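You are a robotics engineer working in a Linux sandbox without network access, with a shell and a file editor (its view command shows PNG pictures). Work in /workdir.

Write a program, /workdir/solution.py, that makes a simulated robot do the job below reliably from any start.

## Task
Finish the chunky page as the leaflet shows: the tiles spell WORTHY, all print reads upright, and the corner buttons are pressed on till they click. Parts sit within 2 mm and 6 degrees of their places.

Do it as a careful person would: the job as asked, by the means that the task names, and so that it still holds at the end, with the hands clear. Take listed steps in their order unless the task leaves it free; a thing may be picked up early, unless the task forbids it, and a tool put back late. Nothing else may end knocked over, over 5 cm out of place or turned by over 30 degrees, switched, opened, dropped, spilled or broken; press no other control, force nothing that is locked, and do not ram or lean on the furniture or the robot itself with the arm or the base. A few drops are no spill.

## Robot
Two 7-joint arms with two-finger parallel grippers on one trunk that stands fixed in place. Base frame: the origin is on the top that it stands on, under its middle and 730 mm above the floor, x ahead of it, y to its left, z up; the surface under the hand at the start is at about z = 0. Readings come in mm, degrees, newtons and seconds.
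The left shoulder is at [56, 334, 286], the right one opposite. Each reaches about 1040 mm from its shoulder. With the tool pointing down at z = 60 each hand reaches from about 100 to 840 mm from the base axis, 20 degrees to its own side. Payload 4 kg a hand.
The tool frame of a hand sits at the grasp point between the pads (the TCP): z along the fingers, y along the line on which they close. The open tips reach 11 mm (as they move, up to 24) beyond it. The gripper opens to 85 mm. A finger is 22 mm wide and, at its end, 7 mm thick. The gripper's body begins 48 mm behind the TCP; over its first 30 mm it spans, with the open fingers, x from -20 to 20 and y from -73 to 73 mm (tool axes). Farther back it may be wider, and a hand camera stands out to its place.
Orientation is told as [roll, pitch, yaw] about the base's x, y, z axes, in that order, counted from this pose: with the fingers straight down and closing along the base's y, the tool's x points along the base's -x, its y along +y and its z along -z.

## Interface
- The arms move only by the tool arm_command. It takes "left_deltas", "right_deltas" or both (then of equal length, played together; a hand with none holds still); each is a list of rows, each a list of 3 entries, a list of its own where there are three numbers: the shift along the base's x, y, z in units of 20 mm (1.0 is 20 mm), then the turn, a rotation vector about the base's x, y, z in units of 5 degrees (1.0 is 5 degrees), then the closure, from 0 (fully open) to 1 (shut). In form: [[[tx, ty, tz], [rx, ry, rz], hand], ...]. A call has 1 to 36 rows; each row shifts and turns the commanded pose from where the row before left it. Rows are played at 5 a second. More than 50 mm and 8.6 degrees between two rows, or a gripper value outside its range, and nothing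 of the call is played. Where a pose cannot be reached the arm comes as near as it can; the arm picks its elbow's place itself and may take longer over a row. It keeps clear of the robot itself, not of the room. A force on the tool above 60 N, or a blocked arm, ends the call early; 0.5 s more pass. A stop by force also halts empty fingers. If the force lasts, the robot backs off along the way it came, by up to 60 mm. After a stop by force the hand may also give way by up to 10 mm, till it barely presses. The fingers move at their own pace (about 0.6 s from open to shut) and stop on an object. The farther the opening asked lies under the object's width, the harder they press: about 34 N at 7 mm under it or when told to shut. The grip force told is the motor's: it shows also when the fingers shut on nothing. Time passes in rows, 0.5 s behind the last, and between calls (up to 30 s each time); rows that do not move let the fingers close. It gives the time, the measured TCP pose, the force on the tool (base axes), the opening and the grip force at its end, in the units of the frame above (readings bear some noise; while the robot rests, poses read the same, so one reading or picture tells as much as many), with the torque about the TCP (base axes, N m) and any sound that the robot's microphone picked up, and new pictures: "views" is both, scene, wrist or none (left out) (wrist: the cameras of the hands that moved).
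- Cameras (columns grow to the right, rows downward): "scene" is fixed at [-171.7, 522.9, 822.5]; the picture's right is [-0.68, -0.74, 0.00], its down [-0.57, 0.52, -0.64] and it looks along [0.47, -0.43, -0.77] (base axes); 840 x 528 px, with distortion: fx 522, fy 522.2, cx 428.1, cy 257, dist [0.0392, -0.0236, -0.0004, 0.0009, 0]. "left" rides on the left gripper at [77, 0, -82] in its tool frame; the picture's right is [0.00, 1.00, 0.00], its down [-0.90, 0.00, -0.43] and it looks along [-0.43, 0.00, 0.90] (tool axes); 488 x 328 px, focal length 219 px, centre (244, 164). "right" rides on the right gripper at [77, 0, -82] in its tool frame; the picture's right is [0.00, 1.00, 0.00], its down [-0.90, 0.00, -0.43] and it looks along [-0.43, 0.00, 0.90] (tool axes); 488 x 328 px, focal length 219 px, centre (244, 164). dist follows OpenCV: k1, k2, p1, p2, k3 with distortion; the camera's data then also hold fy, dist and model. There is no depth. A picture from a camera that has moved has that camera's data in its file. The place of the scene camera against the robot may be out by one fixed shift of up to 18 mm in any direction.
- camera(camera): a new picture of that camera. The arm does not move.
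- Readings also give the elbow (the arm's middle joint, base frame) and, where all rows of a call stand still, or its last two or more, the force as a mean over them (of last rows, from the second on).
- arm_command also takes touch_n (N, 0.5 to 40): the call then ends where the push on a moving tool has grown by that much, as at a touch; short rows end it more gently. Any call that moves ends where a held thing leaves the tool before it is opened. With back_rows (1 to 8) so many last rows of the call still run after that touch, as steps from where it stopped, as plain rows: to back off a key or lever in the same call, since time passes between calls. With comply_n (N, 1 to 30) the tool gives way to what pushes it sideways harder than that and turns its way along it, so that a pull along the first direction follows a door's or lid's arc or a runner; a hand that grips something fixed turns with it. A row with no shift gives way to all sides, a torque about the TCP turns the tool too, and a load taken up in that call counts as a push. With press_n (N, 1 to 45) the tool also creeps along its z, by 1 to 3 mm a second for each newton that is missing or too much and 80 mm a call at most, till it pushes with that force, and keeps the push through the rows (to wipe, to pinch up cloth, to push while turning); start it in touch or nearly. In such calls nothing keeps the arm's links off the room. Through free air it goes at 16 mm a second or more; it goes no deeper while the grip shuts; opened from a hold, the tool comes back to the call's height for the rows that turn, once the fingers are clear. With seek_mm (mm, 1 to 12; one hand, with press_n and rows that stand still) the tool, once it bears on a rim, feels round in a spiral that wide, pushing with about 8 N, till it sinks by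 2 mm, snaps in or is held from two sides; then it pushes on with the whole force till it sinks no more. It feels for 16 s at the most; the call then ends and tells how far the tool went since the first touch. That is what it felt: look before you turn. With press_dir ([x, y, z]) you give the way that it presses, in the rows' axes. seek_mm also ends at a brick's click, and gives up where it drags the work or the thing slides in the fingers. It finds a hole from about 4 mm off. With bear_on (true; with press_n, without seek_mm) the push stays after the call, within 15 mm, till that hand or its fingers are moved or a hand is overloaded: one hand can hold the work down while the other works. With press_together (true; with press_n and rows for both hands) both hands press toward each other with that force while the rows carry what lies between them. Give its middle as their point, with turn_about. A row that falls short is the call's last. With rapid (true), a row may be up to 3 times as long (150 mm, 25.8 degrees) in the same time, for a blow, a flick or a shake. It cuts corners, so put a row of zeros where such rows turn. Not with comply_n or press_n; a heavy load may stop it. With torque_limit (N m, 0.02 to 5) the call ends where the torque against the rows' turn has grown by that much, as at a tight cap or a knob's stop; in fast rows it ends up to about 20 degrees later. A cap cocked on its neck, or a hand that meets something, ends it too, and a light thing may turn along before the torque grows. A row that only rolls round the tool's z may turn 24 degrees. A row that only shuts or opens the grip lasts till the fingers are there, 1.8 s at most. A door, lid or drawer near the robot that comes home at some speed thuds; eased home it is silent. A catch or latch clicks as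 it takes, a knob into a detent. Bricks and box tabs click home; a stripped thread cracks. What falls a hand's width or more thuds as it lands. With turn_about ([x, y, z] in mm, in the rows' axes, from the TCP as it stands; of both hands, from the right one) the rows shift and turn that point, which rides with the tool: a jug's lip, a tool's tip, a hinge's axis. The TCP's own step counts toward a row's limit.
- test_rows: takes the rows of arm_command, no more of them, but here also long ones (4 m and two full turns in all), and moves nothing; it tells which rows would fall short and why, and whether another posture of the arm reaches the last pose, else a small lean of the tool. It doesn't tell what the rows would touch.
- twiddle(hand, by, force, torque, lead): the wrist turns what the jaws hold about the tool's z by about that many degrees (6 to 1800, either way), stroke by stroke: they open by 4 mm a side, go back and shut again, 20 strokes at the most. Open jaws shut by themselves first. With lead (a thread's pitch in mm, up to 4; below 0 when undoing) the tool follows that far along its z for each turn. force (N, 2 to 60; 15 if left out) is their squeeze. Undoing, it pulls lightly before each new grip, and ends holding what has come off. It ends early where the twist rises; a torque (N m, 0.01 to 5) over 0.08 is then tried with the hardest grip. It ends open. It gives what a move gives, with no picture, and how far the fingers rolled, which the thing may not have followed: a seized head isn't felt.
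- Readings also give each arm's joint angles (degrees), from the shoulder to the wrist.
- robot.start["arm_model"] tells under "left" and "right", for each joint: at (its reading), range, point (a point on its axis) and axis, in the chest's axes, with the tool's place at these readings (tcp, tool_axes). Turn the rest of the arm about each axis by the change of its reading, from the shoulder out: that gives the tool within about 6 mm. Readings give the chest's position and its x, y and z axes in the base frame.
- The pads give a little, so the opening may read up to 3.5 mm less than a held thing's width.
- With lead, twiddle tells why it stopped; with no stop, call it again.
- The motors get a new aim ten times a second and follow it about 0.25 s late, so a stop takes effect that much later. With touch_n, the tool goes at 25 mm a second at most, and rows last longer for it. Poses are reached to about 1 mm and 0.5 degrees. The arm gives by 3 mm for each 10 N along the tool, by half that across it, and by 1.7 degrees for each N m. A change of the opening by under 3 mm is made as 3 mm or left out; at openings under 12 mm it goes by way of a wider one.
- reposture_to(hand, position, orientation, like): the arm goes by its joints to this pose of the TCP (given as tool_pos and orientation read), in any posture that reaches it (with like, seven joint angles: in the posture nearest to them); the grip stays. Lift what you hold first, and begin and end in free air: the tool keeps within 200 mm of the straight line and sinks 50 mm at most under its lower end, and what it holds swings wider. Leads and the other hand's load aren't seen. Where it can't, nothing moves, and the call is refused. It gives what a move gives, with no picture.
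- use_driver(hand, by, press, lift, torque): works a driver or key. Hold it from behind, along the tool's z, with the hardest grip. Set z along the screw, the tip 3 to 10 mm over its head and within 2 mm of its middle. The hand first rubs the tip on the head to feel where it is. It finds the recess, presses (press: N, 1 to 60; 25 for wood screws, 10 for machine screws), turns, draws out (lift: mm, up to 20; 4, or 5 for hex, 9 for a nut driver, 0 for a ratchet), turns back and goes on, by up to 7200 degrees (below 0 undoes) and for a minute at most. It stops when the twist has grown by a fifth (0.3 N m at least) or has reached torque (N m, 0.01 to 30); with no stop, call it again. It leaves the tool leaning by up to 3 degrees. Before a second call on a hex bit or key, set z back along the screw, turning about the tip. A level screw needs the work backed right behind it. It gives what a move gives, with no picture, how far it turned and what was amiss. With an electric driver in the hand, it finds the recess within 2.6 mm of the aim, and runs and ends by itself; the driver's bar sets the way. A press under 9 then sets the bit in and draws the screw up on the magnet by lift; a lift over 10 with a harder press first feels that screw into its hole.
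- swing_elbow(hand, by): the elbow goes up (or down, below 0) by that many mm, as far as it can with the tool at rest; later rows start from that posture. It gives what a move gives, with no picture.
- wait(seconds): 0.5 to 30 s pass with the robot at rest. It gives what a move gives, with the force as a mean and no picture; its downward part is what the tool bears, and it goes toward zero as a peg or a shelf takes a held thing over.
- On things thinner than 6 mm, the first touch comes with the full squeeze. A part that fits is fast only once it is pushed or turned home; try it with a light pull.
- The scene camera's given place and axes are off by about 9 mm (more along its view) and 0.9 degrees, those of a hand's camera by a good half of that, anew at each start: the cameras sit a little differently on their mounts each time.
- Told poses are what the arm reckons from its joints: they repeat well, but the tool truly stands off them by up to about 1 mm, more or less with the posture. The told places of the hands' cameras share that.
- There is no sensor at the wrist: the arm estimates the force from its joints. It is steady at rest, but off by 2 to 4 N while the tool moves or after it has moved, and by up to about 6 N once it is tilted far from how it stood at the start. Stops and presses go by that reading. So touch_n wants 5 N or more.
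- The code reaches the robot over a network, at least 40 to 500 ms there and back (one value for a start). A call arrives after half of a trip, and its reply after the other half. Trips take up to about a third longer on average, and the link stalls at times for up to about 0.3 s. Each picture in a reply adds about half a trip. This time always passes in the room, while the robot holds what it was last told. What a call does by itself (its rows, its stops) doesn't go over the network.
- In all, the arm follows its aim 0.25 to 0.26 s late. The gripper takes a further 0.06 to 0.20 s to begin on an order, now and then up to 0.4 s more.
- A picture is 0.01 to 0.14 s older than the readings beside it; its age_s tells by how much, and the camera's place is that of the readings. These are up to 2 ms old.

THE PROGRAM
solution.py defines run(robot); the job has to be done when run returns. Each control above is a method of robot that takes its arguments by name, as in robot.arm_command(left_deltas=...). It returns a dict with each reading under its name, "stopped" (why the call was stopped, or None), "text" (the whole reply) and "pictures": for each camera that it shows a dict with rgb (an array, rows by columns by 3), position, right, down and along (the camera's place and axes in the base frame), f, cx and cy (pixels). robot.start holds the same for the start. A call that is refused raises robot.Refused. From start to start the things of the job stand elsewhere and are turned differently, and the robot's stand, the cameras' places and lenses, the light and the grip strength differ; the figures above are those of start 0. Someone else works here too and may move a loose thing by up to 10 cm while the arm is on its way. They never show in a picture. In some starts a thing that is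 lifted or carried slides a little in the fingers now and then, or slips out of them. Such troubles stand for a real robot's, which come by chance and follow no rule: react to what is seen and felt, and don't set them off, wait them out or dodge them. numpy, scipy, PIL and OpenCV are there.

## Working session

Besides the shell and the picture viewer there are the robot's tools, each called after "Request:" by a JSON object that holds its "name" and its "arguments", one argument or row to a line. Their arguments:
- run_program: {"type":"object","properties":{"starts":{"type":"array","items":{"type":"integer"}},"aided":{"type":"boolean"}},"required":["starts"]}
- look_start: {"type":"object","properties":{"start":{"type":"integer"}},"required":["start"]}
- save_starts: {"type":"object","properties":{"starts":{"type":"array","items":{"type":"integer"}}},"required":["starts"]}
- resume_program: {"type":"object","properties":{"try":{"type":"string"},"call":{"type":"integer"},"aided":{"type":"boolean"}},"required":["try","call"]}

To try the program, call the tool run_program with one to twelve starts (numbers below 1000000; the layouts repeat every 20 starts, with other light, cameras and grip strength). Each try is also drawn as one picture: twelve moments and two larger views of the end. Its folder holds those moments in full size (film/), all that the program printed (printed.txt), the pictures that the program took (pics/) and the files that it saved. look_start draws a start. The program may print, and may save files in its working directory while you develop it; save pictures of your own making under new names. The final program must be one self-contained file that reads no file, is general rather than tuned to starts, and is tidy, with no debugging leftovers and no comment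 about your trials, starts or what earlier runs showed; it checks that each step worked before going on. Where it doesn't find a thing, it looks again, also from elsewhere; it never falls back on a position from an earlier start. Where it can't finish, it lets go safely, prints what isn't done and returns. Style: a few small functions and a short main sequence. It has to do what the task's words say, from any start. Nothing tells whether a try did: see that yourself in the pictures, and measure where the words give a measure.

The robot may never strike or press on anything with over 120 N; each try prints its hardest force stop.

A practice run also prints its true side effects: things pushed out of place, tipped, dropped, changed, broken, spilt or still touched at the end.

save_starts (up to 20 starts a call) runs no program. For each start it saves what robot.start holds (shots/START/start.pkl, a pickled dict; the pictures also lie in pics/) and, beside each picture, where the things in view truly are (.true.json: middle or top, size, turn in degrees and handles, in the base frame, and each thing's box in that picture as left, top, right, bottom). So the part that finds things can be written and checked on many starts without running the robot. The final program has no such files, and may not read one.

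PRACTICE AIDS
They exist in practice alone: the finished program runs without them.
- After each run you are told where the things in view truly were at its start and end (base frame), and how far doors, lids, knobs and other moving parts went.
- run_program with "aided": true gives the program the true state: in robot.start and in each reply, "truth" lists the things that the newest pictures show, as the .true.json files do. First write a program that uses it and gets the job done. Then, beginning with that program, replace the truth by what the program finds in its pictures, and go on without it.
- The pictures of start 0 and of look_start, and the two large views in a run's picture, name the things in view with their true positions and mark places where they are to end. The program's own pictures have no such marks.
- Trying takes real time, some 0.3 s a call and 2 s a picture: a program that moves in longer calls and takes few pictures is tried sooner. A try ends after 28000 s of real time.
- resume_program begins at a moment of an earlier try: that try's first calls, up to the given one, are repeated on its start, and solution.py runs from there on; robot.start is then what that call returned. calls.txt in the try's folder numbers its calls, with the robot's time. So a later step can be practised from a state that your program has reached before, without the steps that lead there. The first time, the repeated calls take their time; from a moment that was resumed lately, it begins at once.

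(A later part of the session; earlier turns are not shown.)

View /workdir/dev/m0.png

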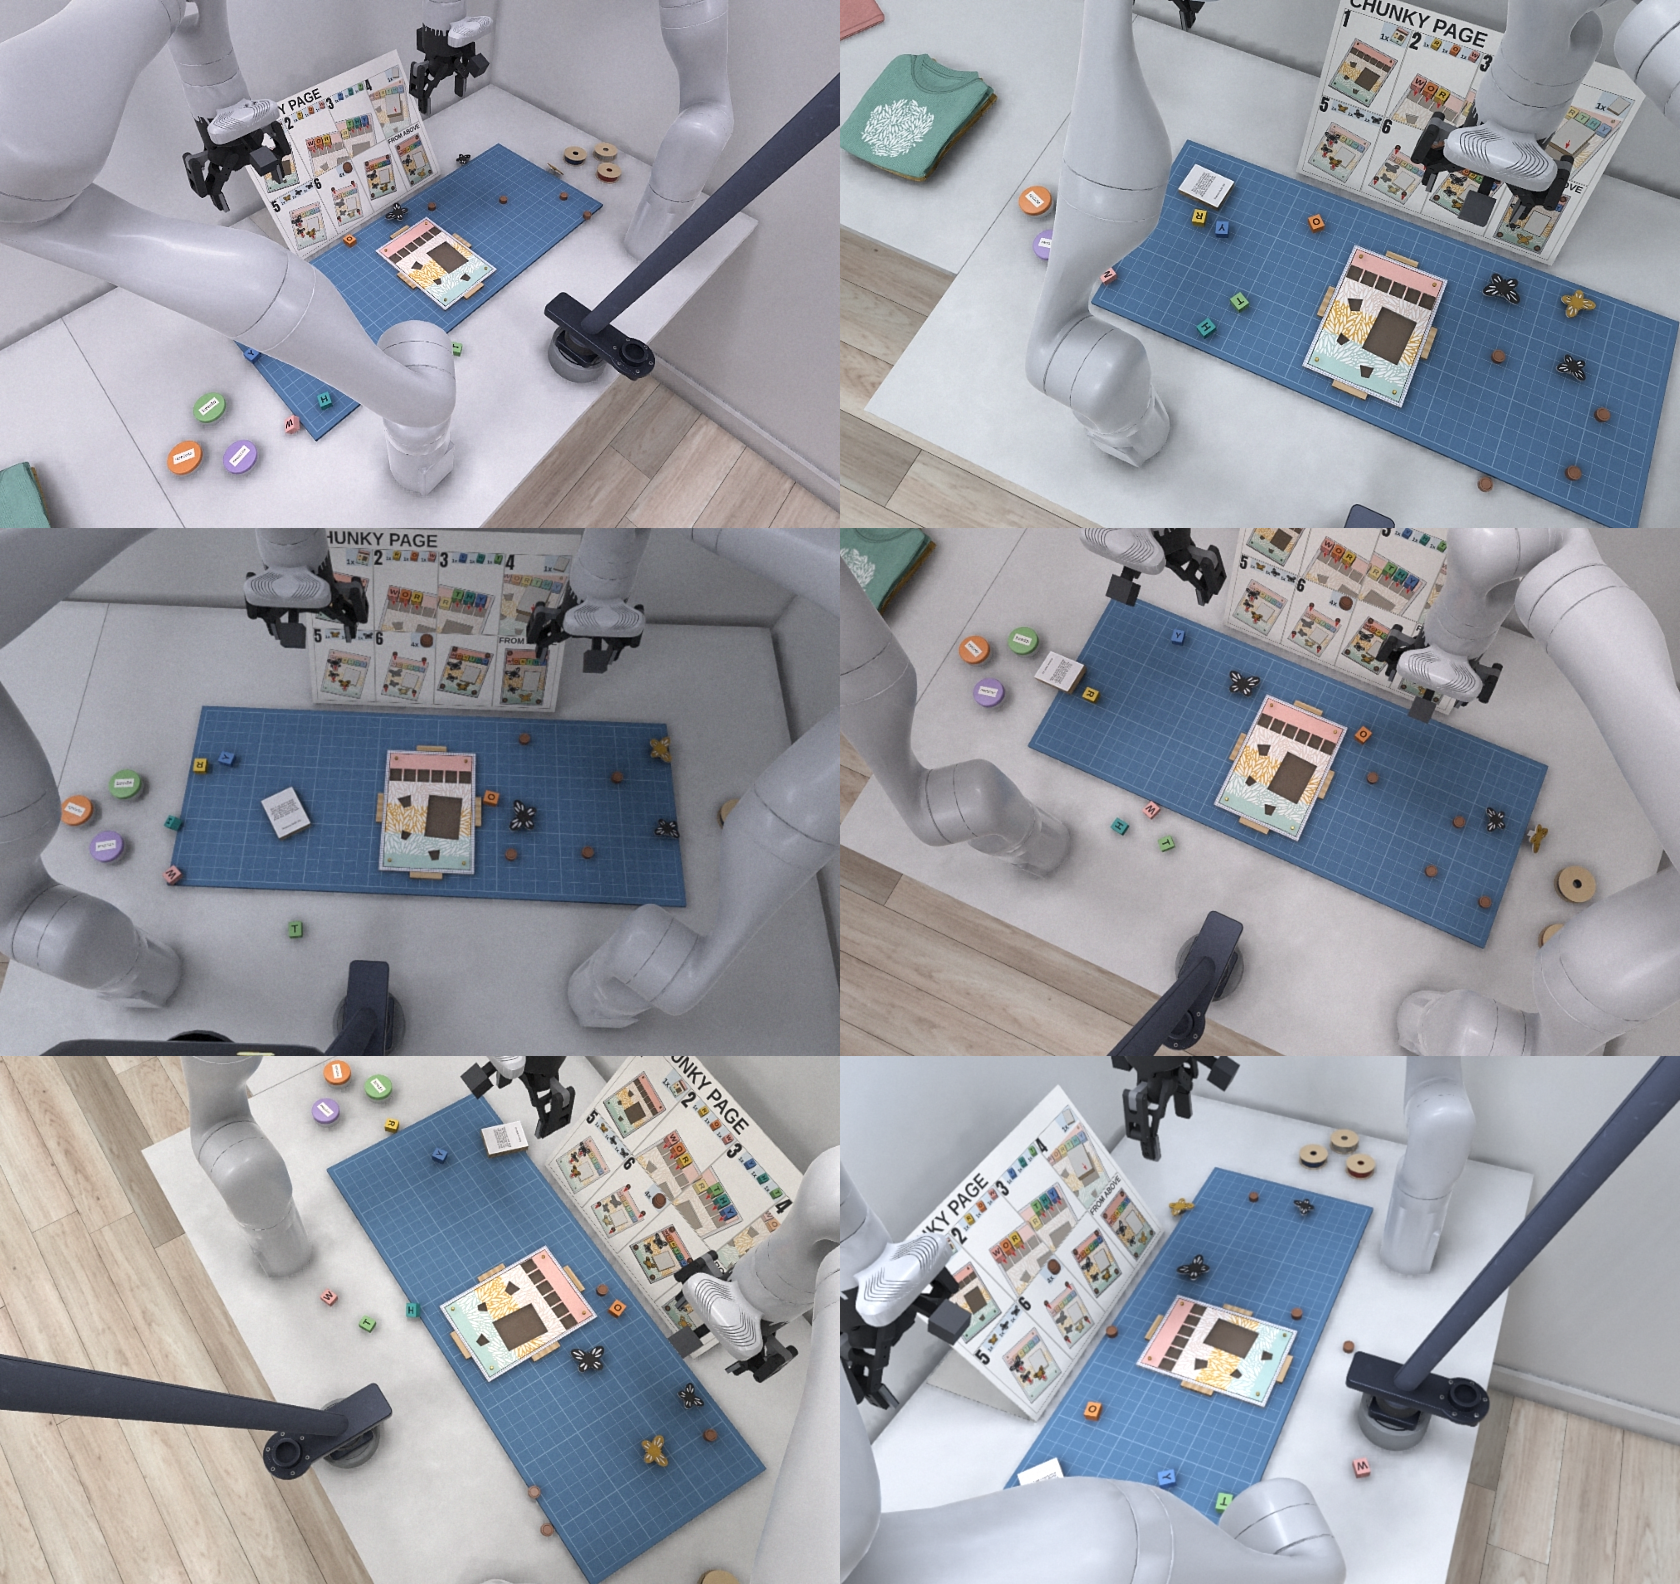

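View /workdir/dev/a.png

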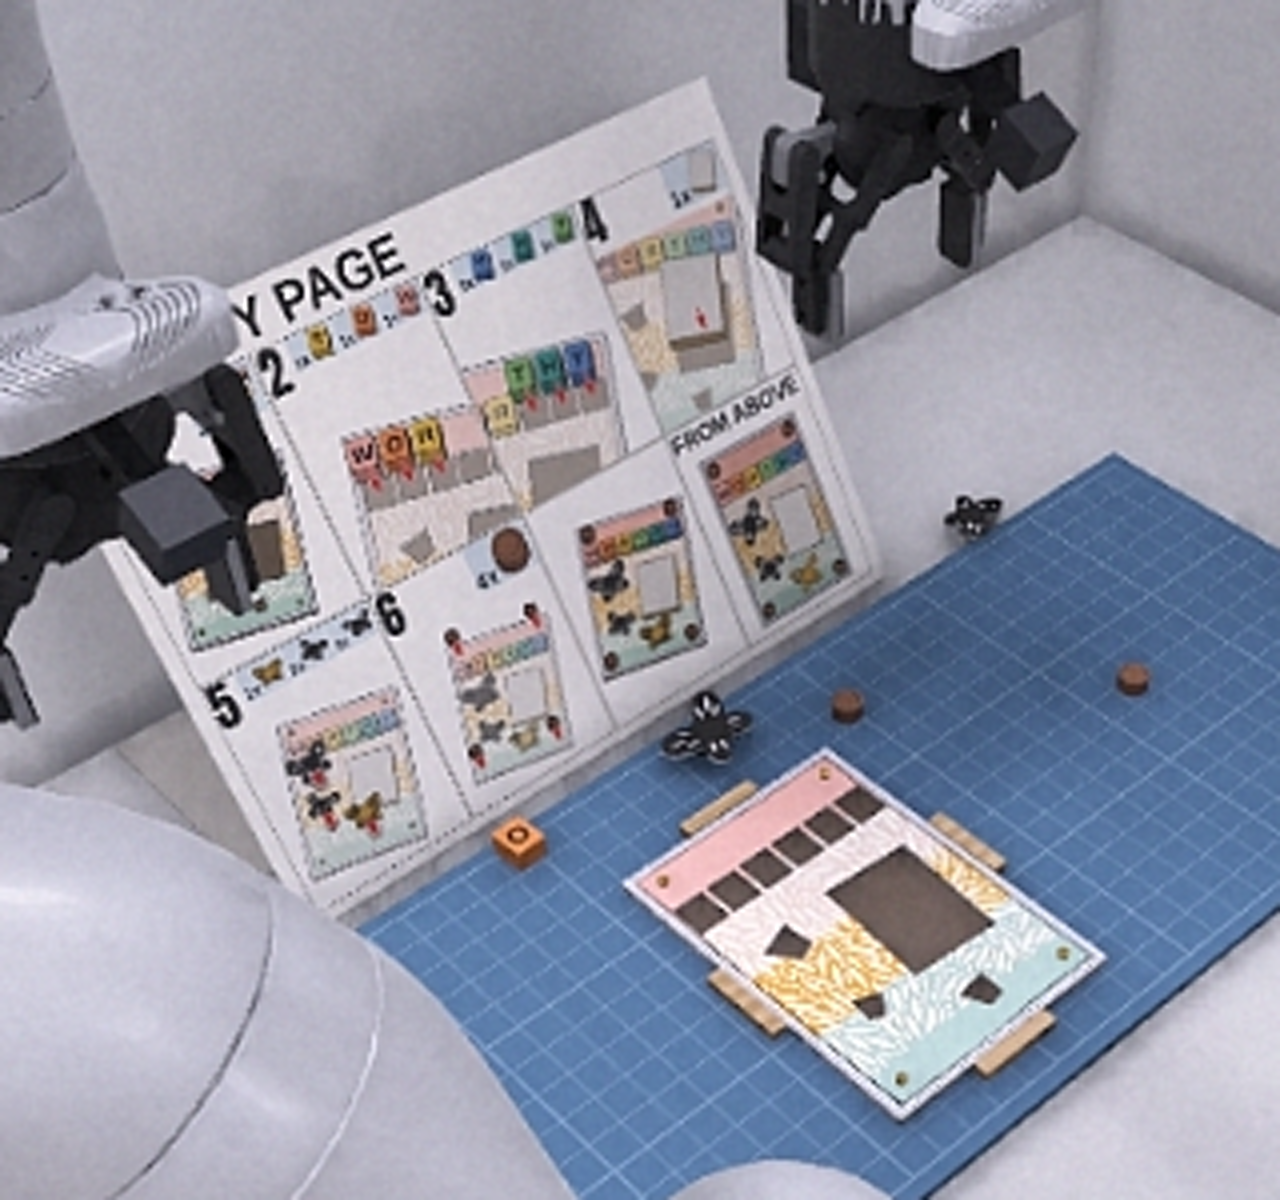

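```bash
cd /workdir; cat > dev/truth.py <<'E'
import json,glob,pickle
short={'pink':'W','orange':'O','yellow':'R','green':'T','teal':'H','blue l':'Y','verse':'PL','large':'BL','small':'BS','gold':'BG','corner':'b','chunky':'PAGE','page':'LEAF','blue p':'BOARD'}
for s in range(20):
    T={}
    for c in ('scene','left','right'):
        t=json.load(open(f'shots/{s}/pics/000_{c}.true.json'))
        for th in t['things']: T[(th['name'],tuple(th['centre']))]=th
    st=pickle.load(open(f'shots/{s}/start.pkl','rb'))
    o=[]
    for th in T.values():
        n=[v for k,v in short.items() if th['name'].startswith(k)]
        n=n[0] if n else th['name']
        c=[int(x) for x in th['centre']]
        o.append(f"{n}({c[0]},{c[1]},{c[2]}"+(f" TILT{th['tilt']}" if th['tilt'] else '')+(f" y{int(th['yaw'])}" if n in('PAGE','LEAF','BOARD') else '')+")")
    print(s,' '.join(o))
    print('    ',st['left_tool_pos'],st['right_tool_pos'],st['chest position'],st['chest axes'][0],st['pictures']['scene']['position'],st['pictures']['left']['f'],st['pictures']['right']['f'])
E
python3 dev/truth.py
```

```text
0 W(241,443,11 TILT33) O(498,126,15) R(354,305,15) T(159,148,7) H(236,381,15) Y(396,423,15) PL(471,374,15) BL(489,-1,16) BS(528,-252,8) BG(348,-380,10 TILT40) b(456,-76,13) b(359,-211,13) b(271,-321,13) b(197,-308,13) LEAF(627,30,133 y-90) BOARD(355,30,8 y-90)
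     [444.7, 312.8, 307.9] [449.4, -96.5, 282.4] [0.1, -0.0, 285.6] [1.0, 0.0004, 0.0] [-171.7  522.9  822.5] 219.0 219.0
1 W(241,475,15) O(449,222,15) R(385,392,15) T(281,275,15) H(225,302,15) Y(381,351,15) PL(440,407,15) BL(457,-71,16) BS(379,-192,16) BG(476,-175,16) b(355,-95,13) b(332,-246,13) b(240,-228,13) b(181,-129,5) PAGE(335,80,14 y-90) BOARD(355,80,8 y-90)
     [551.8, 516.7, 243.9] [374.5, 32.3, 343.9] [-0.1, -0.1, 285.7] [1.0, 0.0, 0.0] [ -69.8   61.2 1014. ] 219.0 219.0
2 W(208,320,15) O(358,-170,15) R(395,309,15) T(133,123,7) H(294,337,13 TILT38) Y(410,268,15) PL(318,159,15) BL(326,-221,16) BS(316,-448,16) BG(458,-451,16) b(471,-226,13) b(406,-377,13) b(273,-322,13) b(264,-202,13) LEAF(627,-70,133 y-90) BOARD(355,-70,8 y-90)
     [451.0, 86.9, 320.5] [474.2, -265.3, 259.3] [0.0, -0.1, 286.1] [1.0, 0.0004, 0.0] [-105.9  -78.7 1070.8] 219.0 219.0
3 W(181,193,7) O(437,-72,15) R(316,372,15) T(142,146,7) H(136,227,7) Y(473,286,15) PL(332,440,13 TILT10) BL(437,147,16) BS(389,-317,16) BG(393,-385,10 TILT47) b(376,-114,13) b(364,-267,13) b(272,-254,13) b(261,-346,13) LEAF(629,21,133 y-90) BOARD(355,30,8 y-90)
     [404.9, 218.5, 331.5] [442.5, -123.6, 255.7] [0.0, -0.1, 285.9] [1.0, 0.0, 0.0] [  26.5  -89.5 1089.1] 219.0 219.0
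4 W(84,214,7) O(473,-50,15) R(340,447,7) T(115,141,7) H(190,121,13 TILT36) Y(378,344,15) PL(494,313,15) BL(383,-96,16) BS(480,-225,16) BG(383,-262,16) b(473,-11,13) b(472,-287,13) b(184,-273,5) b(197,-219,13) LEAF(627,30,133 y-90) PAGE(335,30,14 y-90)
     [414.5, 199.0, 302.6] [426.3, -173.5, 297.4] [0.1, -0.0, 285.8] [1.0, 0.0, 0.0] [  22.8 -210.3 1050.8] 219.0 219.0
5 W(21,93,7) O(408,150,15) T(176,211,15) H(255,305,15) Y(262,207,15) PL(407,278,15) BL(385,-152,16) BS(261,-363,16) BG(477,-288,8) b(454,12,13) b(360,-360,13) b(193,-127,13) b(97,-100,5) LEAF(577,-20,133 y-90) PAGE(285,-20,14 y-90) BOARD(305,-20,8 y-90)
     [453.5, 299.3, 323.2] [365.0, -90.0, 351.4] [0.0, 0.1, 285.9] [1.0, 0.0, 0.0] [-12.5 541.2 905.1] 219.0 219.0
6 W(286,401,15) O(480,255,15) R(396,572,15) T(196,376,15) Y(389,522,15) PL(500,489,15) BL(471,-28,16) BS(502,-152,16) BG(479,-217,16) b(466,77,13) b(332,-167,13) b(262,-195,13) b(262,64,13) shut green tin(357,675,11) shut orange tin(308,742,11) PAGE(335,180,14 y-90)
     [450.9, 597.9, 277.2] [376.1, -2.4, 318.0] [-0.0, 0.1, 285.7] [1.0, 0.0, 0.0] [-256.9 -304.9  805.6] 219.0 219.0
7 O(440,-103,15) R(391,227,15) T(126,-120,7) H(233,174,15) Y(349,244,15) PL(323,366,15) BL(437,-32,16) BS(346,-288,16) BG(455,-287,16) b(437,-155,13) b(323,-386,13) b(56,60,5) b(132,-245,5) LEAF(577,-20,133 y-90) BOARD(305,-20,8 y-90) PAGE(285,-20,14 y-90)
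     [478.9, 326.0, 297.2] [451.3, -86.0, 283.7] [0.1, -0.0, 285.8] [1.0, 0.0004, 0.0] [-185.8  461.6  833.4] 219.0 219.0
8 W(181,257,7) O(354,132,15) R(441,299,15) T(297,260,15) H(177,-27,10 TILT90) Y(438,179,15) PL(370,283,15) BL(452,-201,16) BS(418,-336,16) BG(480,-410,16) b(312,-242,13) b(353,-312,13) b(199,-120,13) b(196,-351,13) LEAF(627,-70,133 y-90) BOARD(355,-70,8 y-90)
     [487.6, 239.7, 283.5] [445.1, -114.7, 335.7] [-0.0, -0.1, 285.8] [1.0, 0.0, 0.0] [  -4.9  -49.8 1066. ] 219.0 219.0
9 W(285,419,15) O(472,125,15) R(410,382,15) T(304,518,15) H(245,546,7) Y(417,484,15) PL(507,406,15) BL(487,-20,16) BS(498,-252,16) BG(311,-245,16) b(378,-1,13) b(383,-197,13) b(213,-227,13) b(244,-14,13) shut green tin(357,625,11) PAGE(335,130,14 y-90)
     [462.6, 577.4, 300.7] [373.9, 37.1, 337.1] [-0.1, -0.0, 286.0] [1.0, 0.0, 0.0] [ -4.2 917.6 618.9] 219.0 219.0
10 W(186,204,11 TILT34) O(493,208,15) R(448,409,15) T(288,467,15) H(205,93,15) Y(381,465,15) PL(467,306,15) BL(484,8,16) BS(391,-147,16) BG(489,-210,16) b(312,-64,13) b(356,-240,13) b(298,-239,13) b(252,-93,13) LEAF(627,80,133 y-90) BOARD(355,80,8 y-90)
     [375.9, 265.1, 329.9] [452.0, -89.6, 250.6] [-0.1, -0.1, 285.7] [1.0, 0.0004, 0.0] [-117.7 -336.5  874. ] 219.0 219.0
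11 W(309,254,15) O(477,-9,15) R(512,179,15) H(219,156,15) Y(370,172,15) PL(335,336,13 TILT13) BL(492,-192,16) BS(370,-405,16) BG(488,-459,16) b(349,46,13) b(436,-343,13) b(252,-197,13) LEAF(627,-70,133 y-90) BOARD(355,-70,8 y-90) PAGE(335,-70,14 y-90) shut green tin(357,425,11)
     [426.2, 172.8, 254.7] [473.9, -266.0, 265.7] [-0.1, -0.1, 285.7] [1.0, 0.0, 0.0] [-30.4 869.  481.5] 219.0 219.0
12 W(169,344,15) O(382,234,15) R(333,389,15) T(140,272,13 TILT34) H(182,429,15) Y(334,469,15) PL(466,344,14 TILT11) BL(323,-89,16) BS(432,-228,16) BG(395,-154,16) b(440,-52,13) b(376,-333,5) b(165,-229,13) b(207,-164,13) LEAF(585,69,133 y-90) BOARD(305,80,8 y-90)
     [440.2, 425.9, 301.0] [376.2, 3.5, 269.4] [0.0, 0.1, 285.7] [1.0, 0.0004, 0.0] [-210.3 -376.5  856.3] 219.0 219.0
13 W(178,283,10 TILT90) O(407,235,15) R(392,292,15) T(223,134,15) H(239,426,15) Y(332,318,15) PL(411,426,15) BL(396,-103,16) BS(423,-325,16) BG(469,-219,16) b(463,-69,13) b(341,-229,13) b(302,-365,13) b(271,-121,13) LEAF(627,30,133 y-90) shut green tin(357,525,11)
     [466.7, 279.3, 274.5] [442.4, -126.5, 342.7] [-0.1, 0.1, 285.7] [1.0, 0.0, 0.0] [   2.6  -56.2 1038.1] 219.0 219.0
14 W(282,404,15) O(370,261,15) R(381,390,15) T(181,71,10 TILT26) H(199,491,15) Y(358,496,15) PL(473,387,15) BL(366,-84,16) BS(332,-166,16) BG(371,-236,16) b(335,-25,13) b(524,-200,5) b(181,-5,5) b(184,-93,5) PAGE(335,130,14 y-90) BOARD(355,130,8 y-90)
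     [466.9, 519.0, 336.2] [376.1, 20.7, 340.4] [-0.1, 0.1, 285.7] [1.0, 0.0, 0.0] [ -93.5   37.2 1020.8] 219.0 219.0
15 O(392,342,15) R(415,488,15) T(131,588,7) Y(303,482,15) PL(395,420,15) BL(437,140,16) BS(280,-159,16) BG(450,-167,16) b(430,10,13) b(408,-131,13) b(250,-76,13) b(159,-3,13) BOARD(305,180,8 y-90) PAGE(285,180,14 y-90) LEAF(579,203,133 y-91) shut green tin(307,675,11)
     [409.4, 441.4, 319.6] [376.0, 10.0, 262.9] [0.0, -0.0, 285.9] [1.0, 0.0004, 0.0] [-288.1 -287.2  824.9] 219.0 219.0
16 W(152,123,15) O(442,77,15) R(273,276,15) T(134,79,7) H(43,219,7) Y(279,330,15) PL(379,241,15) BL(340,-193,16) BS(428,-387,16) BG(311,-340,16) b(425,-69,13) b(361,-324,13) b(249,-187,13) b(238,-146,13) LEAF(584,-40,133 y-90) BOARD(305,-20,8 y-90)
     [505.8, 199.3, 247.6] [427.6, -169.1, 350.4] [-0.1, -0.1, 286.1] [1.0, 0.0004, 0.0] [ -22.  -153.3 1047.7] 219.0 219.0
17 W(158,325,7) O(474,134,15) R(502,346,15) T(298,167,15) H(139,69,7) Y(427,396,15) PL(324,258,15) BL(471,-81,16) BS(527,-302,9 TILT43) BG(328,-381,11 TILT52) b(371,-72,13) b(382,-249,13) b(211,-263,13) b(184,-120,5) LEAF(627,30,133 y-90) BOARD(355,30,8 y-90)
     [473.9, 266.0, 308.3] [445.6, -113.9, 266.3] [0.2, 0.0, 286.0] [1.0, 0.0004, 0.0] [ -87.6  -80.  1022.5] 219.0 219.0
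18 W(39,223,7) O(456,159,15) R(333,316,15) T(253,373,15) H(221,264,15) Y(400,319,15) PL(475,316,15) BL(382,-148,16) BS(364,-316,16) BG(454,-241,16) b(371,-90,13) b(513,-248,13) b(203,-313,13) b(140,74,5) LEAF(631,29,133 y-89) BOARD(355,30,8 y-90)
     [444.5, 312.5, 251.3] [456.7, -53.8, 248.0] [0.0, 0.1, 285.8] [1.0, 0.0004, 0.0] [  49.4  -75.3 1078.3] 219.0 219.0
19 W(291,184,15) O(486,76,15) R(333,398,15) T(209,318,15) Y(462,328,15) PL(358,321,15) BL(382,-115,16) BS(403,-226,16) BG(450,-364,16) b(481,11,13) b(390,-338,13) b(273,-245,13) b(242,-325,13) LEAF(631,75,133 y-89) PAGE(335,30,14 y-90) BOARD(355,30,8 y-90)
     [404.9, 218.0, 288.7] [365.2, -91.9, 333.4] [-0.0, -0.1, 285.9] [1.0, 0.0, 0.0] [ 82.7 795.2 609.8] 219.0 219.0
```

Request:
{"name": "look_start", "arguments": {
  "start": 8
}}

```text
clock: 0.0
left_tool_pos: [487.6, 239.7, 283.5]
left_orientation: [0.0, 0.0, 0.0]
left_contact_force: [0.0, 0.0, 0.0]
left_wrist_torque: [0.0, 0.0, 0.0]
left_gripper_width: 85.3
left_finger_force: 0.1
left_joint angles: [-15.0, 23.6, -39.4, 86.9, 15.3, 75.0, 153.9]
left_elbow: [218.1, 378.9, 672.9]
right_tool_pos: [445.1, -114.7, 335.7]
right_orientation: [0.0, 0.0, 0.0]
right_contact_force: [0.0, 0.0, 0.0]
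right_wrist_torque: [0.0, 0.0, 0.0]
right_gripper_width: 85.3
right_finger_force: 0.1
right_joint angles: [9.3, 20.5, -29.2, 78.8, 9.9, 83.2, 141.9]
right_elbow: [204.0, -312.9, 680.9]
chest position: [-0.0, -0.1, 285.8]
chest axes: [[1.0, 0.0, 0.0], [0.0, 1.0, 0.0], [0.0, 0.0, 1.0]]
pictures: runs/002_start8/pics/000_scene.png, runs/002_start8/pics/000_right.png, runs/002_start8/pics/000_left.png
```

View /workdir/runs/002_start8/pics/000_scene.png

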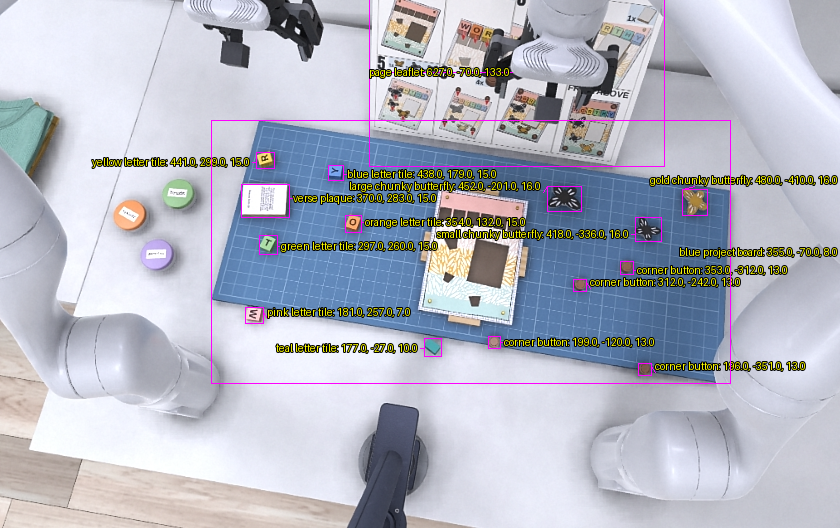

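```bash
cd /workdir; cat > dev/lib0.py <<'E'
import numpy as np, cv2, pickle, time
from scipy.spatial.transform import Rotation as Rot
DOWN=np.diag([-1.,1.,-1.])
def rot(roll=0,pitch=0,yaw=0):
    return Rot.from_euler('xyz',[roll,pitch,yaw],degrees=True).as_matrix()@DOWN
class Hand:
    def __init__(s,robot,name):
        s.r=robot; s.n=name; s.read(robot.start); s.grip=0.; s.cp=s.p.copy(); s.cR=s.R.copy()
    def read(s,rep):
        s.rep=rep; s.p=np.array(rep[s.n+'_tool_pos'],float); s.R=rot(*rep[s.n+'_orientation'])
        s.w=rep[s.n+'_gripper_width']; s.F=np.array(rep[s.n+'_contact_force'])
    def move(s,p=None,R=None,grip=None,step=45,turn=8,hold=0,**kw):
        p=s.cp if p is None else np.array(p,float); R=s.cR if R is None else R
        if grip is not None: s.grip=grip
        d=p-s.cp; rv=Rot.from_matrix(R@s.cR.T).as_rotvec(degrees=True)
        n=int(max(1,np.ceil(np.linalg.norm(d)/step),np.ceil(np.linalg.norm(rv)/turn)))
        rows=[[(d/n/20).tolist(),(rv/n/5).tolist(),s.grip]]*n+[[[0,0,0],[0,0,0],s.grip]]*hold
        while len(rows)>36:
            s.r.arm_command(**{s.n+'_deltas':rows[:36]}); rows=rows[36:]
        rep=s.r.arm_command(**{s.n+'_deltas':rows},**kw); s.read(rep)
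        err=s.p-p; ea=Rot.from_matrix(s.R@R.T).as_rotvec(degrees=True)
        print(s.n,'to',np.round(p,1),'err',np.round(err,1),np.round(ea,1),'w',s.w,'F',s.F,'t',rep['clock'],rep['stopped'],np.round(rep[s.n+'_joint angles']))
        s.cp=p; s.cR=R
        if rep['stopped']: s.cp=s.p.copy(); s.cR=s.R.copy()
        return rep
    def look(s):
        rep=s.r.camera(camera=s.n); pic=rep['pictures'][s.n]
        return pic
def cam_pose(target,dist,R):
    along=R@np.array([-.43,0,.903])
    return np.array(target,float)-along*dist-R@np.array([77,0,-82.])
E
cat dev/lib0.py > solution.py; cat >> solution.py <<'E'
def run(robot):
    L=Hand(robot,'left'); Rr=Hand(robot,'right')
    shots=[]
    def snap(h,tag):
        pic=h.look(); shots.append(dict(tag=tag,hand=h.n,p=h.p,R=h.R,pic=pic))
    rep=Rr.move([350,-250,280]); print(rep['text']); print(rep.keys())
    rep=robot.camera(camera='left'); print(rep['text']); print(rep.keys())
    R=rot(0,-30,0)
    for y in (170,30,-110):
        h=L if y>0 else Rr
        if h is Rr: L.move([350,300,250],rot())
        for z,x in ((190,630),(70,565)):
            h.move(cam_pose([x,y,z],190,R),R); snap(h,'leaf')
    R=rot(0,25.5,0)
    Rr.move([350,-50,200],R)
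    Rr.move(cam_pose([335,30,15],220,R),R); snap(Rr,'page')
    Rr.move(cam_pose([385,30,15],140,R),R); snap(Rr,'page')
    Rr.move(cam_pose([285,30,15],140,R),R); snap(Rr,'page')
    Rr.move([400,30,45],rot()); snap(Rr,'page')
    Rr.move([250,-20,35],rot()); snap(Rr,'page')
    Rr.move([250,-20,60],rot())
    Rr.move([359,-211,60],rot())
    Rr.move([359,-211,35],rot()); snap(Rr,'button')
    Rr.move([359,-211,80],rot())
    Rr.move([528,-290,80],rot())
    Rr.move([528,-290,45],rot()); snap(Rr,'bs')
    Rr.move([528,-290,80],rot())
    Rr.move([348,-380,60],rot()); snap(Rr,'bg')
    L.move([354,305,45],rot()); snap(L,'R')
    L.move([471,374,50],rot()); snap(L,'PL')
    L.move([241,443,50],rot()); snap(L,'W')
    pickle.dump(shots,open('shots.pkl','wb'))
E
```

```text
(no output)
```

Request:
{"name": "run_program", "arguments": {
  "starts": [0],
  "aided": true
}}

```text
start 0: the program ran to its end; ended at 44 s after 43 calls; force stops 0; side effects: none; picture: runs/003_start0/film.png
truly, at the start (base frame, mm): pink letter tile middle [241.0, 443.0, 11.0], turned 59.0 degrees; orange letter tile middle [498.0, 126.0, 15.0], turned 94.0 degrees; yellow letter tile middle [354.0, 305.0, 15.0], turned -134.0 degrees; green letter tile middle [159.0, 148.0, 7.0], turned -58.0 degrees; teal letter tile middle [236.0, 381.0, 15.0], turned 71.0 degrees; blue letter tile middle [396.0, 423.0, 15.0], turned -80.0 degrees; verse plaque middle [471.0, 374.0, 15.0], turned -95.0 degrees; large chunky butterfly middle [489.0, -1.0, 16.0], turned -67.0 degrees; small chunky butterfly middle [528.0, -252.0, 8.0], turned 115.0 degrees; gold chunky butterfly middle [348.0, -380.0, 10.0], turned 60.0 degrees; corner button middle [456.0, -76.0, 13.0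], turned -36.0 degrees; corner button middle [359.0, -211.0, 13.0], turned 174.0 degrees; corner button middle [271.0, -321.0, 13.0], turned 103.0 degrees; corner button middle [197.0, -308.0, 13.0], turned 120.0 degrees; page leaflet middle [627.0, 30.0, 133.0], turned -90.0 degrees; blue project board middle [355.0, 30.0, 8.0], turned -90.0 degrees
truly, at the end (base frame, mm): pink letter tile middle [241.0, 443.0, 11.0], turned 59.0 degrees; orange letter tile middle [498.0, 126.0, 15.0], turned 94.0 degrees; yellow letter tile middle [354.0, 305.0, 15.0], turned -134.0 degrees; green letter tile middle [159.0, 148.0, 7.0], turned -58.0 degrees; teal letter tile middle [236.0, 381.0, 15.0], turned 71.0 degrees; blue letter tile middle [396.0, 423.0, 15.0], turned -80.0 degrees; large chunky butterfly middle [489.0, -1.0, 16.0], turned -67.0 degrees; small chunky butterfly middle [528.0, -252.0, 8.0], turned 115.0 degrees; gold chunky butterfly middle [348.0, -380.0, 10.0], turned 60.0 degrees; corner button middle [456.0, -76.0, 13.0], turned -36.0 degrees; corner button middle [359.0, -211.0, 13.0], turned 174.0 degrees; corner button middle [271.0, -321.0, 13.0], turned 103.0 degrees; corner button middle [197.0, -308.0, 13.0], turned 120.0 degrees; shut purple tin middle [250.0, 530.0, 11.0], turned -78.0 degrees; blue ribbon reel middle [345.0, -465.0, 9.0], turned -90.0 degrees; shut green tin middle [357.0, 525.0, 11.0], turned -85.0 degrees
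0.   145.2] err [ 0.2  0.2 -0.5] [ 0.  -0.1  0.3] w 85.2 F [-0.5 -1.  -0.6] t 16.7 None [ 32.  26.  -5. 117.  60.  22.  90.]
right to [350. -50. 200.] err [0.2 0.3 0.2] [ 0.1  0.1 -0. ] w 85.2 F [ 0.6 -0.6  0.5] t 19.1 None [  9.  41. -42.  85.   8.  81. 130.]
right to [369.3  30.  127.9] err [-0.   0.6 -0.5] [-0.2  0.3 -0. ] w 85.2 F [-0.7 -0.1 -0.5] t 20.3 None [ 20.  53. -39.  74.  11.  78. 125.]
right to [419.3  30.   47.9] err [-0.2  0.1  0.5] [ 0.   0.1 -0.1] w 85.2 F [-1.3  0.5 -2.3] t 22.3 None [ 20.  63. -36.  67.  15.  76. 130.]
right to [319.3  30.   47.9] err [ 0.9  0.4 -0.7] [ 0.   0.1 -0.1] w 85.2 F [ 0.  -1.  -0.8] t 24.3 None [ 22.  56. -37.  87.  12.  62. 123.]
right to [400.  30.  45.] err [ 0.5  0.9 -0.1] [ 0.1 -0.1 -0.1] w 85.2 F [-1.3 -0.2 -1.3] t 25.9 None [ 31.  47. -26.  95.  27.  45. 111.]
right to [250. -20.  35.] err [0.8 0.  0.6] [ 0.1 -0.4 -0.1] w 85.2 F [-1.2  0.5 -1.2] t 27.3 None [ 42.  37. -22. 122.  31.  27.  92.]
right to [250. -20.  60.] err [0.  0.  0.2] [-0.  -0.2 -0.1] w 85.2 F [-0.1 -0.1 -1.9] t 28.2 None [ 40.  34. -25. 121.  27.  31.  95.]
right to [ 359. -211.   60.] err [ 0.1 -0.5  0.2] [ 0.3 -0.1 -0.1] w 85.2 F [-1.7  1.9 -1.1] t 29.7 None [  1.  31. -27. 128.  31.  27. 127.]
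right to [ 359. -211.   35.] err [ 0.4  0.  -0.1] [-0.  -0.1 -0.1] w 85.2 F [ 0.  -0.4  1.1] t 30.5 None [  5.  34. -22. 129.  35.  22. 123.]
right to [ 359. -211.   80.] err [-0.2  0.2  0. ] [-0.  -0.3 -0.1] w 85.2 F [ 0.3 -0.1 -1. ] t 31.4 None [ -2.  28. -31. 127.  29.  31. 129.]
right to [ 528. -290.   80.] err [ 0.3 -0.1  0.3] [-0.  -0.2 -0.1] w 85.2 F [-0.5 -0.4 -1.9] t 33.7 None [-15.  42. -32.  99.  28.  47. 150.]
right to [ 528. -290.   45.] err [-0.5  0.4  0.6] [-0.  -0.1 -0.1] w 85.2 F [-1.6  0.3  0. ] t 34.5 None [-14.  45. -29. 100.  31.  42. 148.]
right to [ 528. -290.   80.] err [ 0.4 -0.2  0.9] [-0.  -0.3 -0.1] w 85.2 F [ 0.5  0.2 -0.9] t 35.3 None [-16.  42. -32.  99.  29.  47. 150.]
right to [ 348. -380.   60.] err [ 0.6 -0.3  0.5] [-0.  -0.2 -0.1] w 85.2 F [0.3 0.1 0.2] t 37.6 None [-32.  29. -29. 133.  35.  24. 154.]
left to [354. 305.  45.] err [ 0.6 -0.3  0.7] [-0.1 -0.   0.1] w 85.2 F [0.3 0.1 1.1] t 39.3 None [-40.  53. -70. 132.  72.  52. 101.]
left to [471. 374.  50.] err [ 0.9  0.1 -0.2] [-0.1 -0.   0.2] w 85.2 F [-0.3 -0.9 -0.4] t 40.9 None [-46.  60. -69. 110.  66.  62. 128.]
left to [241. 443.  50.] err [10.4 -2.   0.9] [-0.2  0.2 -0.3] w 85.2 F [ 0.5 -1.7  1.2] t 43.6 None [-80.  63. -86. 145.  76.  66. 119.]
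```

```bash
cd /workdir; ls runs/003_start0 runs/003_start0/pics | tr '\n' ' '; head -c 3800 runs/003_start0/printed.txt; python3 -c "
import pickle,cv2,numpy as np
S=pickle.load(open('runs/003_start0/shots.pkl','rb'))
ims=[cv2.resize(cv2.rotate(s['pic']['rgb'][:,:,::-1],cv2.ROTATE_180),None,fx=2,fy=2,interpolation=cv2.INTER_CUBIC) for s in S]
cv2.imwrite('dev/a.png',np.vstack([np.hstack([ims[2*i],ims[2*i+1]]) for i in range(3)]))
cv2.imwrite('dev/b.png',np.vstack([np.hstack([ims[6+2*i],ims[7+2*i]]) for i in range(2)]))
cv2.imwrite('dev/c.png',np.vstack([np.hstack([ims[11+2*i],ims[12+2*i]]) for i in range(3)]))
"
```

```text
runs/003_start0: calls.txt film film.png pics printed.txt shots.pkl solution.py  runs/003_start0/pics: 000_left.json 000_left.png 000_right.json 000_right.png 000_scene.json 000_scene.png 002_left.json 002_left.png 004_left.json 004_left.png 007_left.json 007_left.png 009_left.json 009_left.png 011_left.json 011_left.png 015_right.json 015_right.png 017_right.json 017_right.png 021_right.json 021_right.png 023_right.json 023_right.png 026_right.json 026_right.png 028_right.json 028_right.png 030_right.json 030_right.png 035_right.json 035_right.png 039_right.json 039_right.png 043_right.json 043_right.png 045_left.json 045_left.png 048_left.json 048_left.png 050_left.json 050_left.png right to [ 350. -250.  280.] err [-1.  -0.3  0.1] [ 0.1 -0.1  0. ] w 85.2 F [0.  0.  0.5] t 1.7 None [-12.   2. -27. 110.   1.  68. 164.]
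clock: 1.7
left_tool_pos: [444.8, 312.7, 307.8]
left_orientation: [0.0, -0.1, 0.1]
left_contact_force: [0.0, -0.1, -0.2]
left_wrist_torque: [0.01, -0.02, 0.01]
left_gripper_width: 85.2
left_finger_force: 0.2
left_joint angles: [-49.1, 38.6, -91.3, 92.3, 38.6, 88.9, 136.6]
left_elbow: [219.1, 532.3, 619.1]
right_tool_pos: [349.0, -250.3, 280.1]
right_orientation: [0.1, -0.1, 0.0]
right_contact_force: [0.0, 0.0, 0.5]
right_wrist_torque: [0.02, -0.14, -0.09]
right_gripper_width: 85.2
right_finger_force: 0.0
right_joint angles: [-11.5, 2.0, -27.3, 110.1, 0.9, 68.0, 163.9]
right_elbow: [70.0, -338.0, 705.9]
right joints allow a turn about the tool's z of: [340.0, -10.0]
chest position: [0.1, -0.0, 285.6]
chest axes: [[1.0, -0.0001, 0.0], [0.0001, 1.0, 0.0], [0.0, 0.0, 1.0]]
dict_keys(['stopped', 'text', 'clock', 'left_tool_pos', 'left_orientation', 'left_contact_force', 'left_wrist_torque', 'left_gripper_width', 'left_finger_force', 'left_joint angles', 'left_elbow', 'right_tool_pos', 'right_orientation', 'right_contact_force', 'right_wrist_torque', 'right_gripper_width', 'right_finger_force', 'right_joint angles', 'right_elbow', "right joints allow a turn about the tool's z of", 'chest position', 'chest axes', 'truth', 'pictures'])
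taken
dict_keys(['stopped', 'text', 'taken', 'truth', 'pictures'])
left to [581.1 170.  265.2] err [0.6 0.2 0.4] [ 0.1  0.2 -0.3] w 85.2 F [-0.8 -0.9 -1.5] t 4.2 None [-23.  36. -73. 100.  67.  60. 108.]
left to [516.1 170.  145.2] err [ 0.4 -0.1 -0.3] [ 0.  -0.  -0.2] w 85.2 F [-0.9 -1.6 -1.6] t 5.7 None [-15.  40. -63. 121.  88.  50.  77.]
left to [581.1  30.  265.2] err [ 0.1  0.2 -0.4] [ 0.2  0.3 -0.1] w 85.2 F [-1.  -0.7 -3. ] t 7.4 None [  3.  42. -65.  86.  69.  69.  99.]
left to [516.1  30.  145.2] err [ 1.1 -1.   1.1] [ 0.1 -0.  -0.1] w 85.2 F [-0.5 -0.5 -0.6] t 9.6 None [  8.  46. -59. 106.  82.  60.  74.]
left to [350. 300. 250.] err [ 0.5 -0.5  1.3] [-0.3 -0.3  0.1] w 85.2 F [-0.5 -2.1 -1.1] t 11.8 None [ -60.   39. -103.  114.   39.   78.  124.]
right to [ 581.1 -110.   265.2] err [-0.3 -1.5  0.1] [ 0.  -0.1  0.2] w 85.2 F [-1.3  0.4 -0.4] t 14.5 None [ 14.  22. -23.  97.  38.  42. 123.]
right to [ 516.1 -110.   145.2] err [ 0.2  0.2 -0.5] [ 0.  -0.1  0.3] w 85.2 F [-0.5 -1.  -0.6] t 16.7 None [ 32.  26.  -5. 117.  60.  22.  90.]
right to [350. -50. 200.] err [0.2 0.3 0.2] [ 0.1  0.1 -0. ] w 85.2 F [ 0.6 -0.6  0.5] t 19.1 None [  9.  41. -42.  85.   8.  81. 130.]
right to [369.3  30.  127.9] err [-0.   0.6 -0.5] [-0.2  0.3 -0. ] w 85.2 F [-0.7 -0.1 -0.5] t 20.3 None [ 20.  53. -39.  74.  11.  78. 125.]
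right to [419.3  30.   47.9] err [-0.2  0.1  0.5] [ 0.   0.1 -0.1] w 85.2 F [-1.3  0.5 -2.3] t 22.3 None [ 20.  63. -36.  67.  15.  76. 130.]
right to [319.3  30.   47.9] err [ 0.9  0.4 -0.7] [ 0.   0.1 -0.1] w 85.2 F [ 0.  -1.  -0.8] t 24.3 None [ 22.  56. -37.  87.  12.  62. 123.]
right to [400.  30.  45.] err [ 0.5  0.9 -0.1] [ 0.1 -0.1 -0.1] w 85.2 F [-1.3 -0.2 -1.3] t 25.9 None [ 31.  47. -26.  95.  27.  45. 111.]
right to [250. -20.  35.] err [0.8 0.  0.6] [ 0.1 -0.4 -0.1] w 85.2 F [-1.2  0.5 -1.2] t 27.3 None [ 42.  37. -22. 122.  31.  27.  92.]
right to [250. -20.  60.] err [0.  0.  0.2] [-0.  -0.2 -0.1] w 85.2 F [-0.1 -0.1 -1.9] t 28.2 None [ 40.  34. -25. 121.  27.  31.  95.]
right to [ 359. -211.   60.] err [ 0.1 -0.5  0.2] [ 0.3 -0.1 -0.1] w 85.2 F [-1.7  1.9 -1.1] t 29.7 None [  1.  31. -27. 128.  31.  27. 127.]
right to [ 359. -211.   35.] err [ 0.4  0.  -0.1] [-0.  -0.1 -0.1] w 85.2 F [ 0.  -0.4  1.1] t 30.5 None [  5.  34. -22. 129.  35.  22. 123.]
right to [ 359. -211.   80.] err [-0.2  0.2  0. ] [-0.  -0.3 -0.1] w 85.2 F [ 0.3 -0.1 -1. ] t 31.
```

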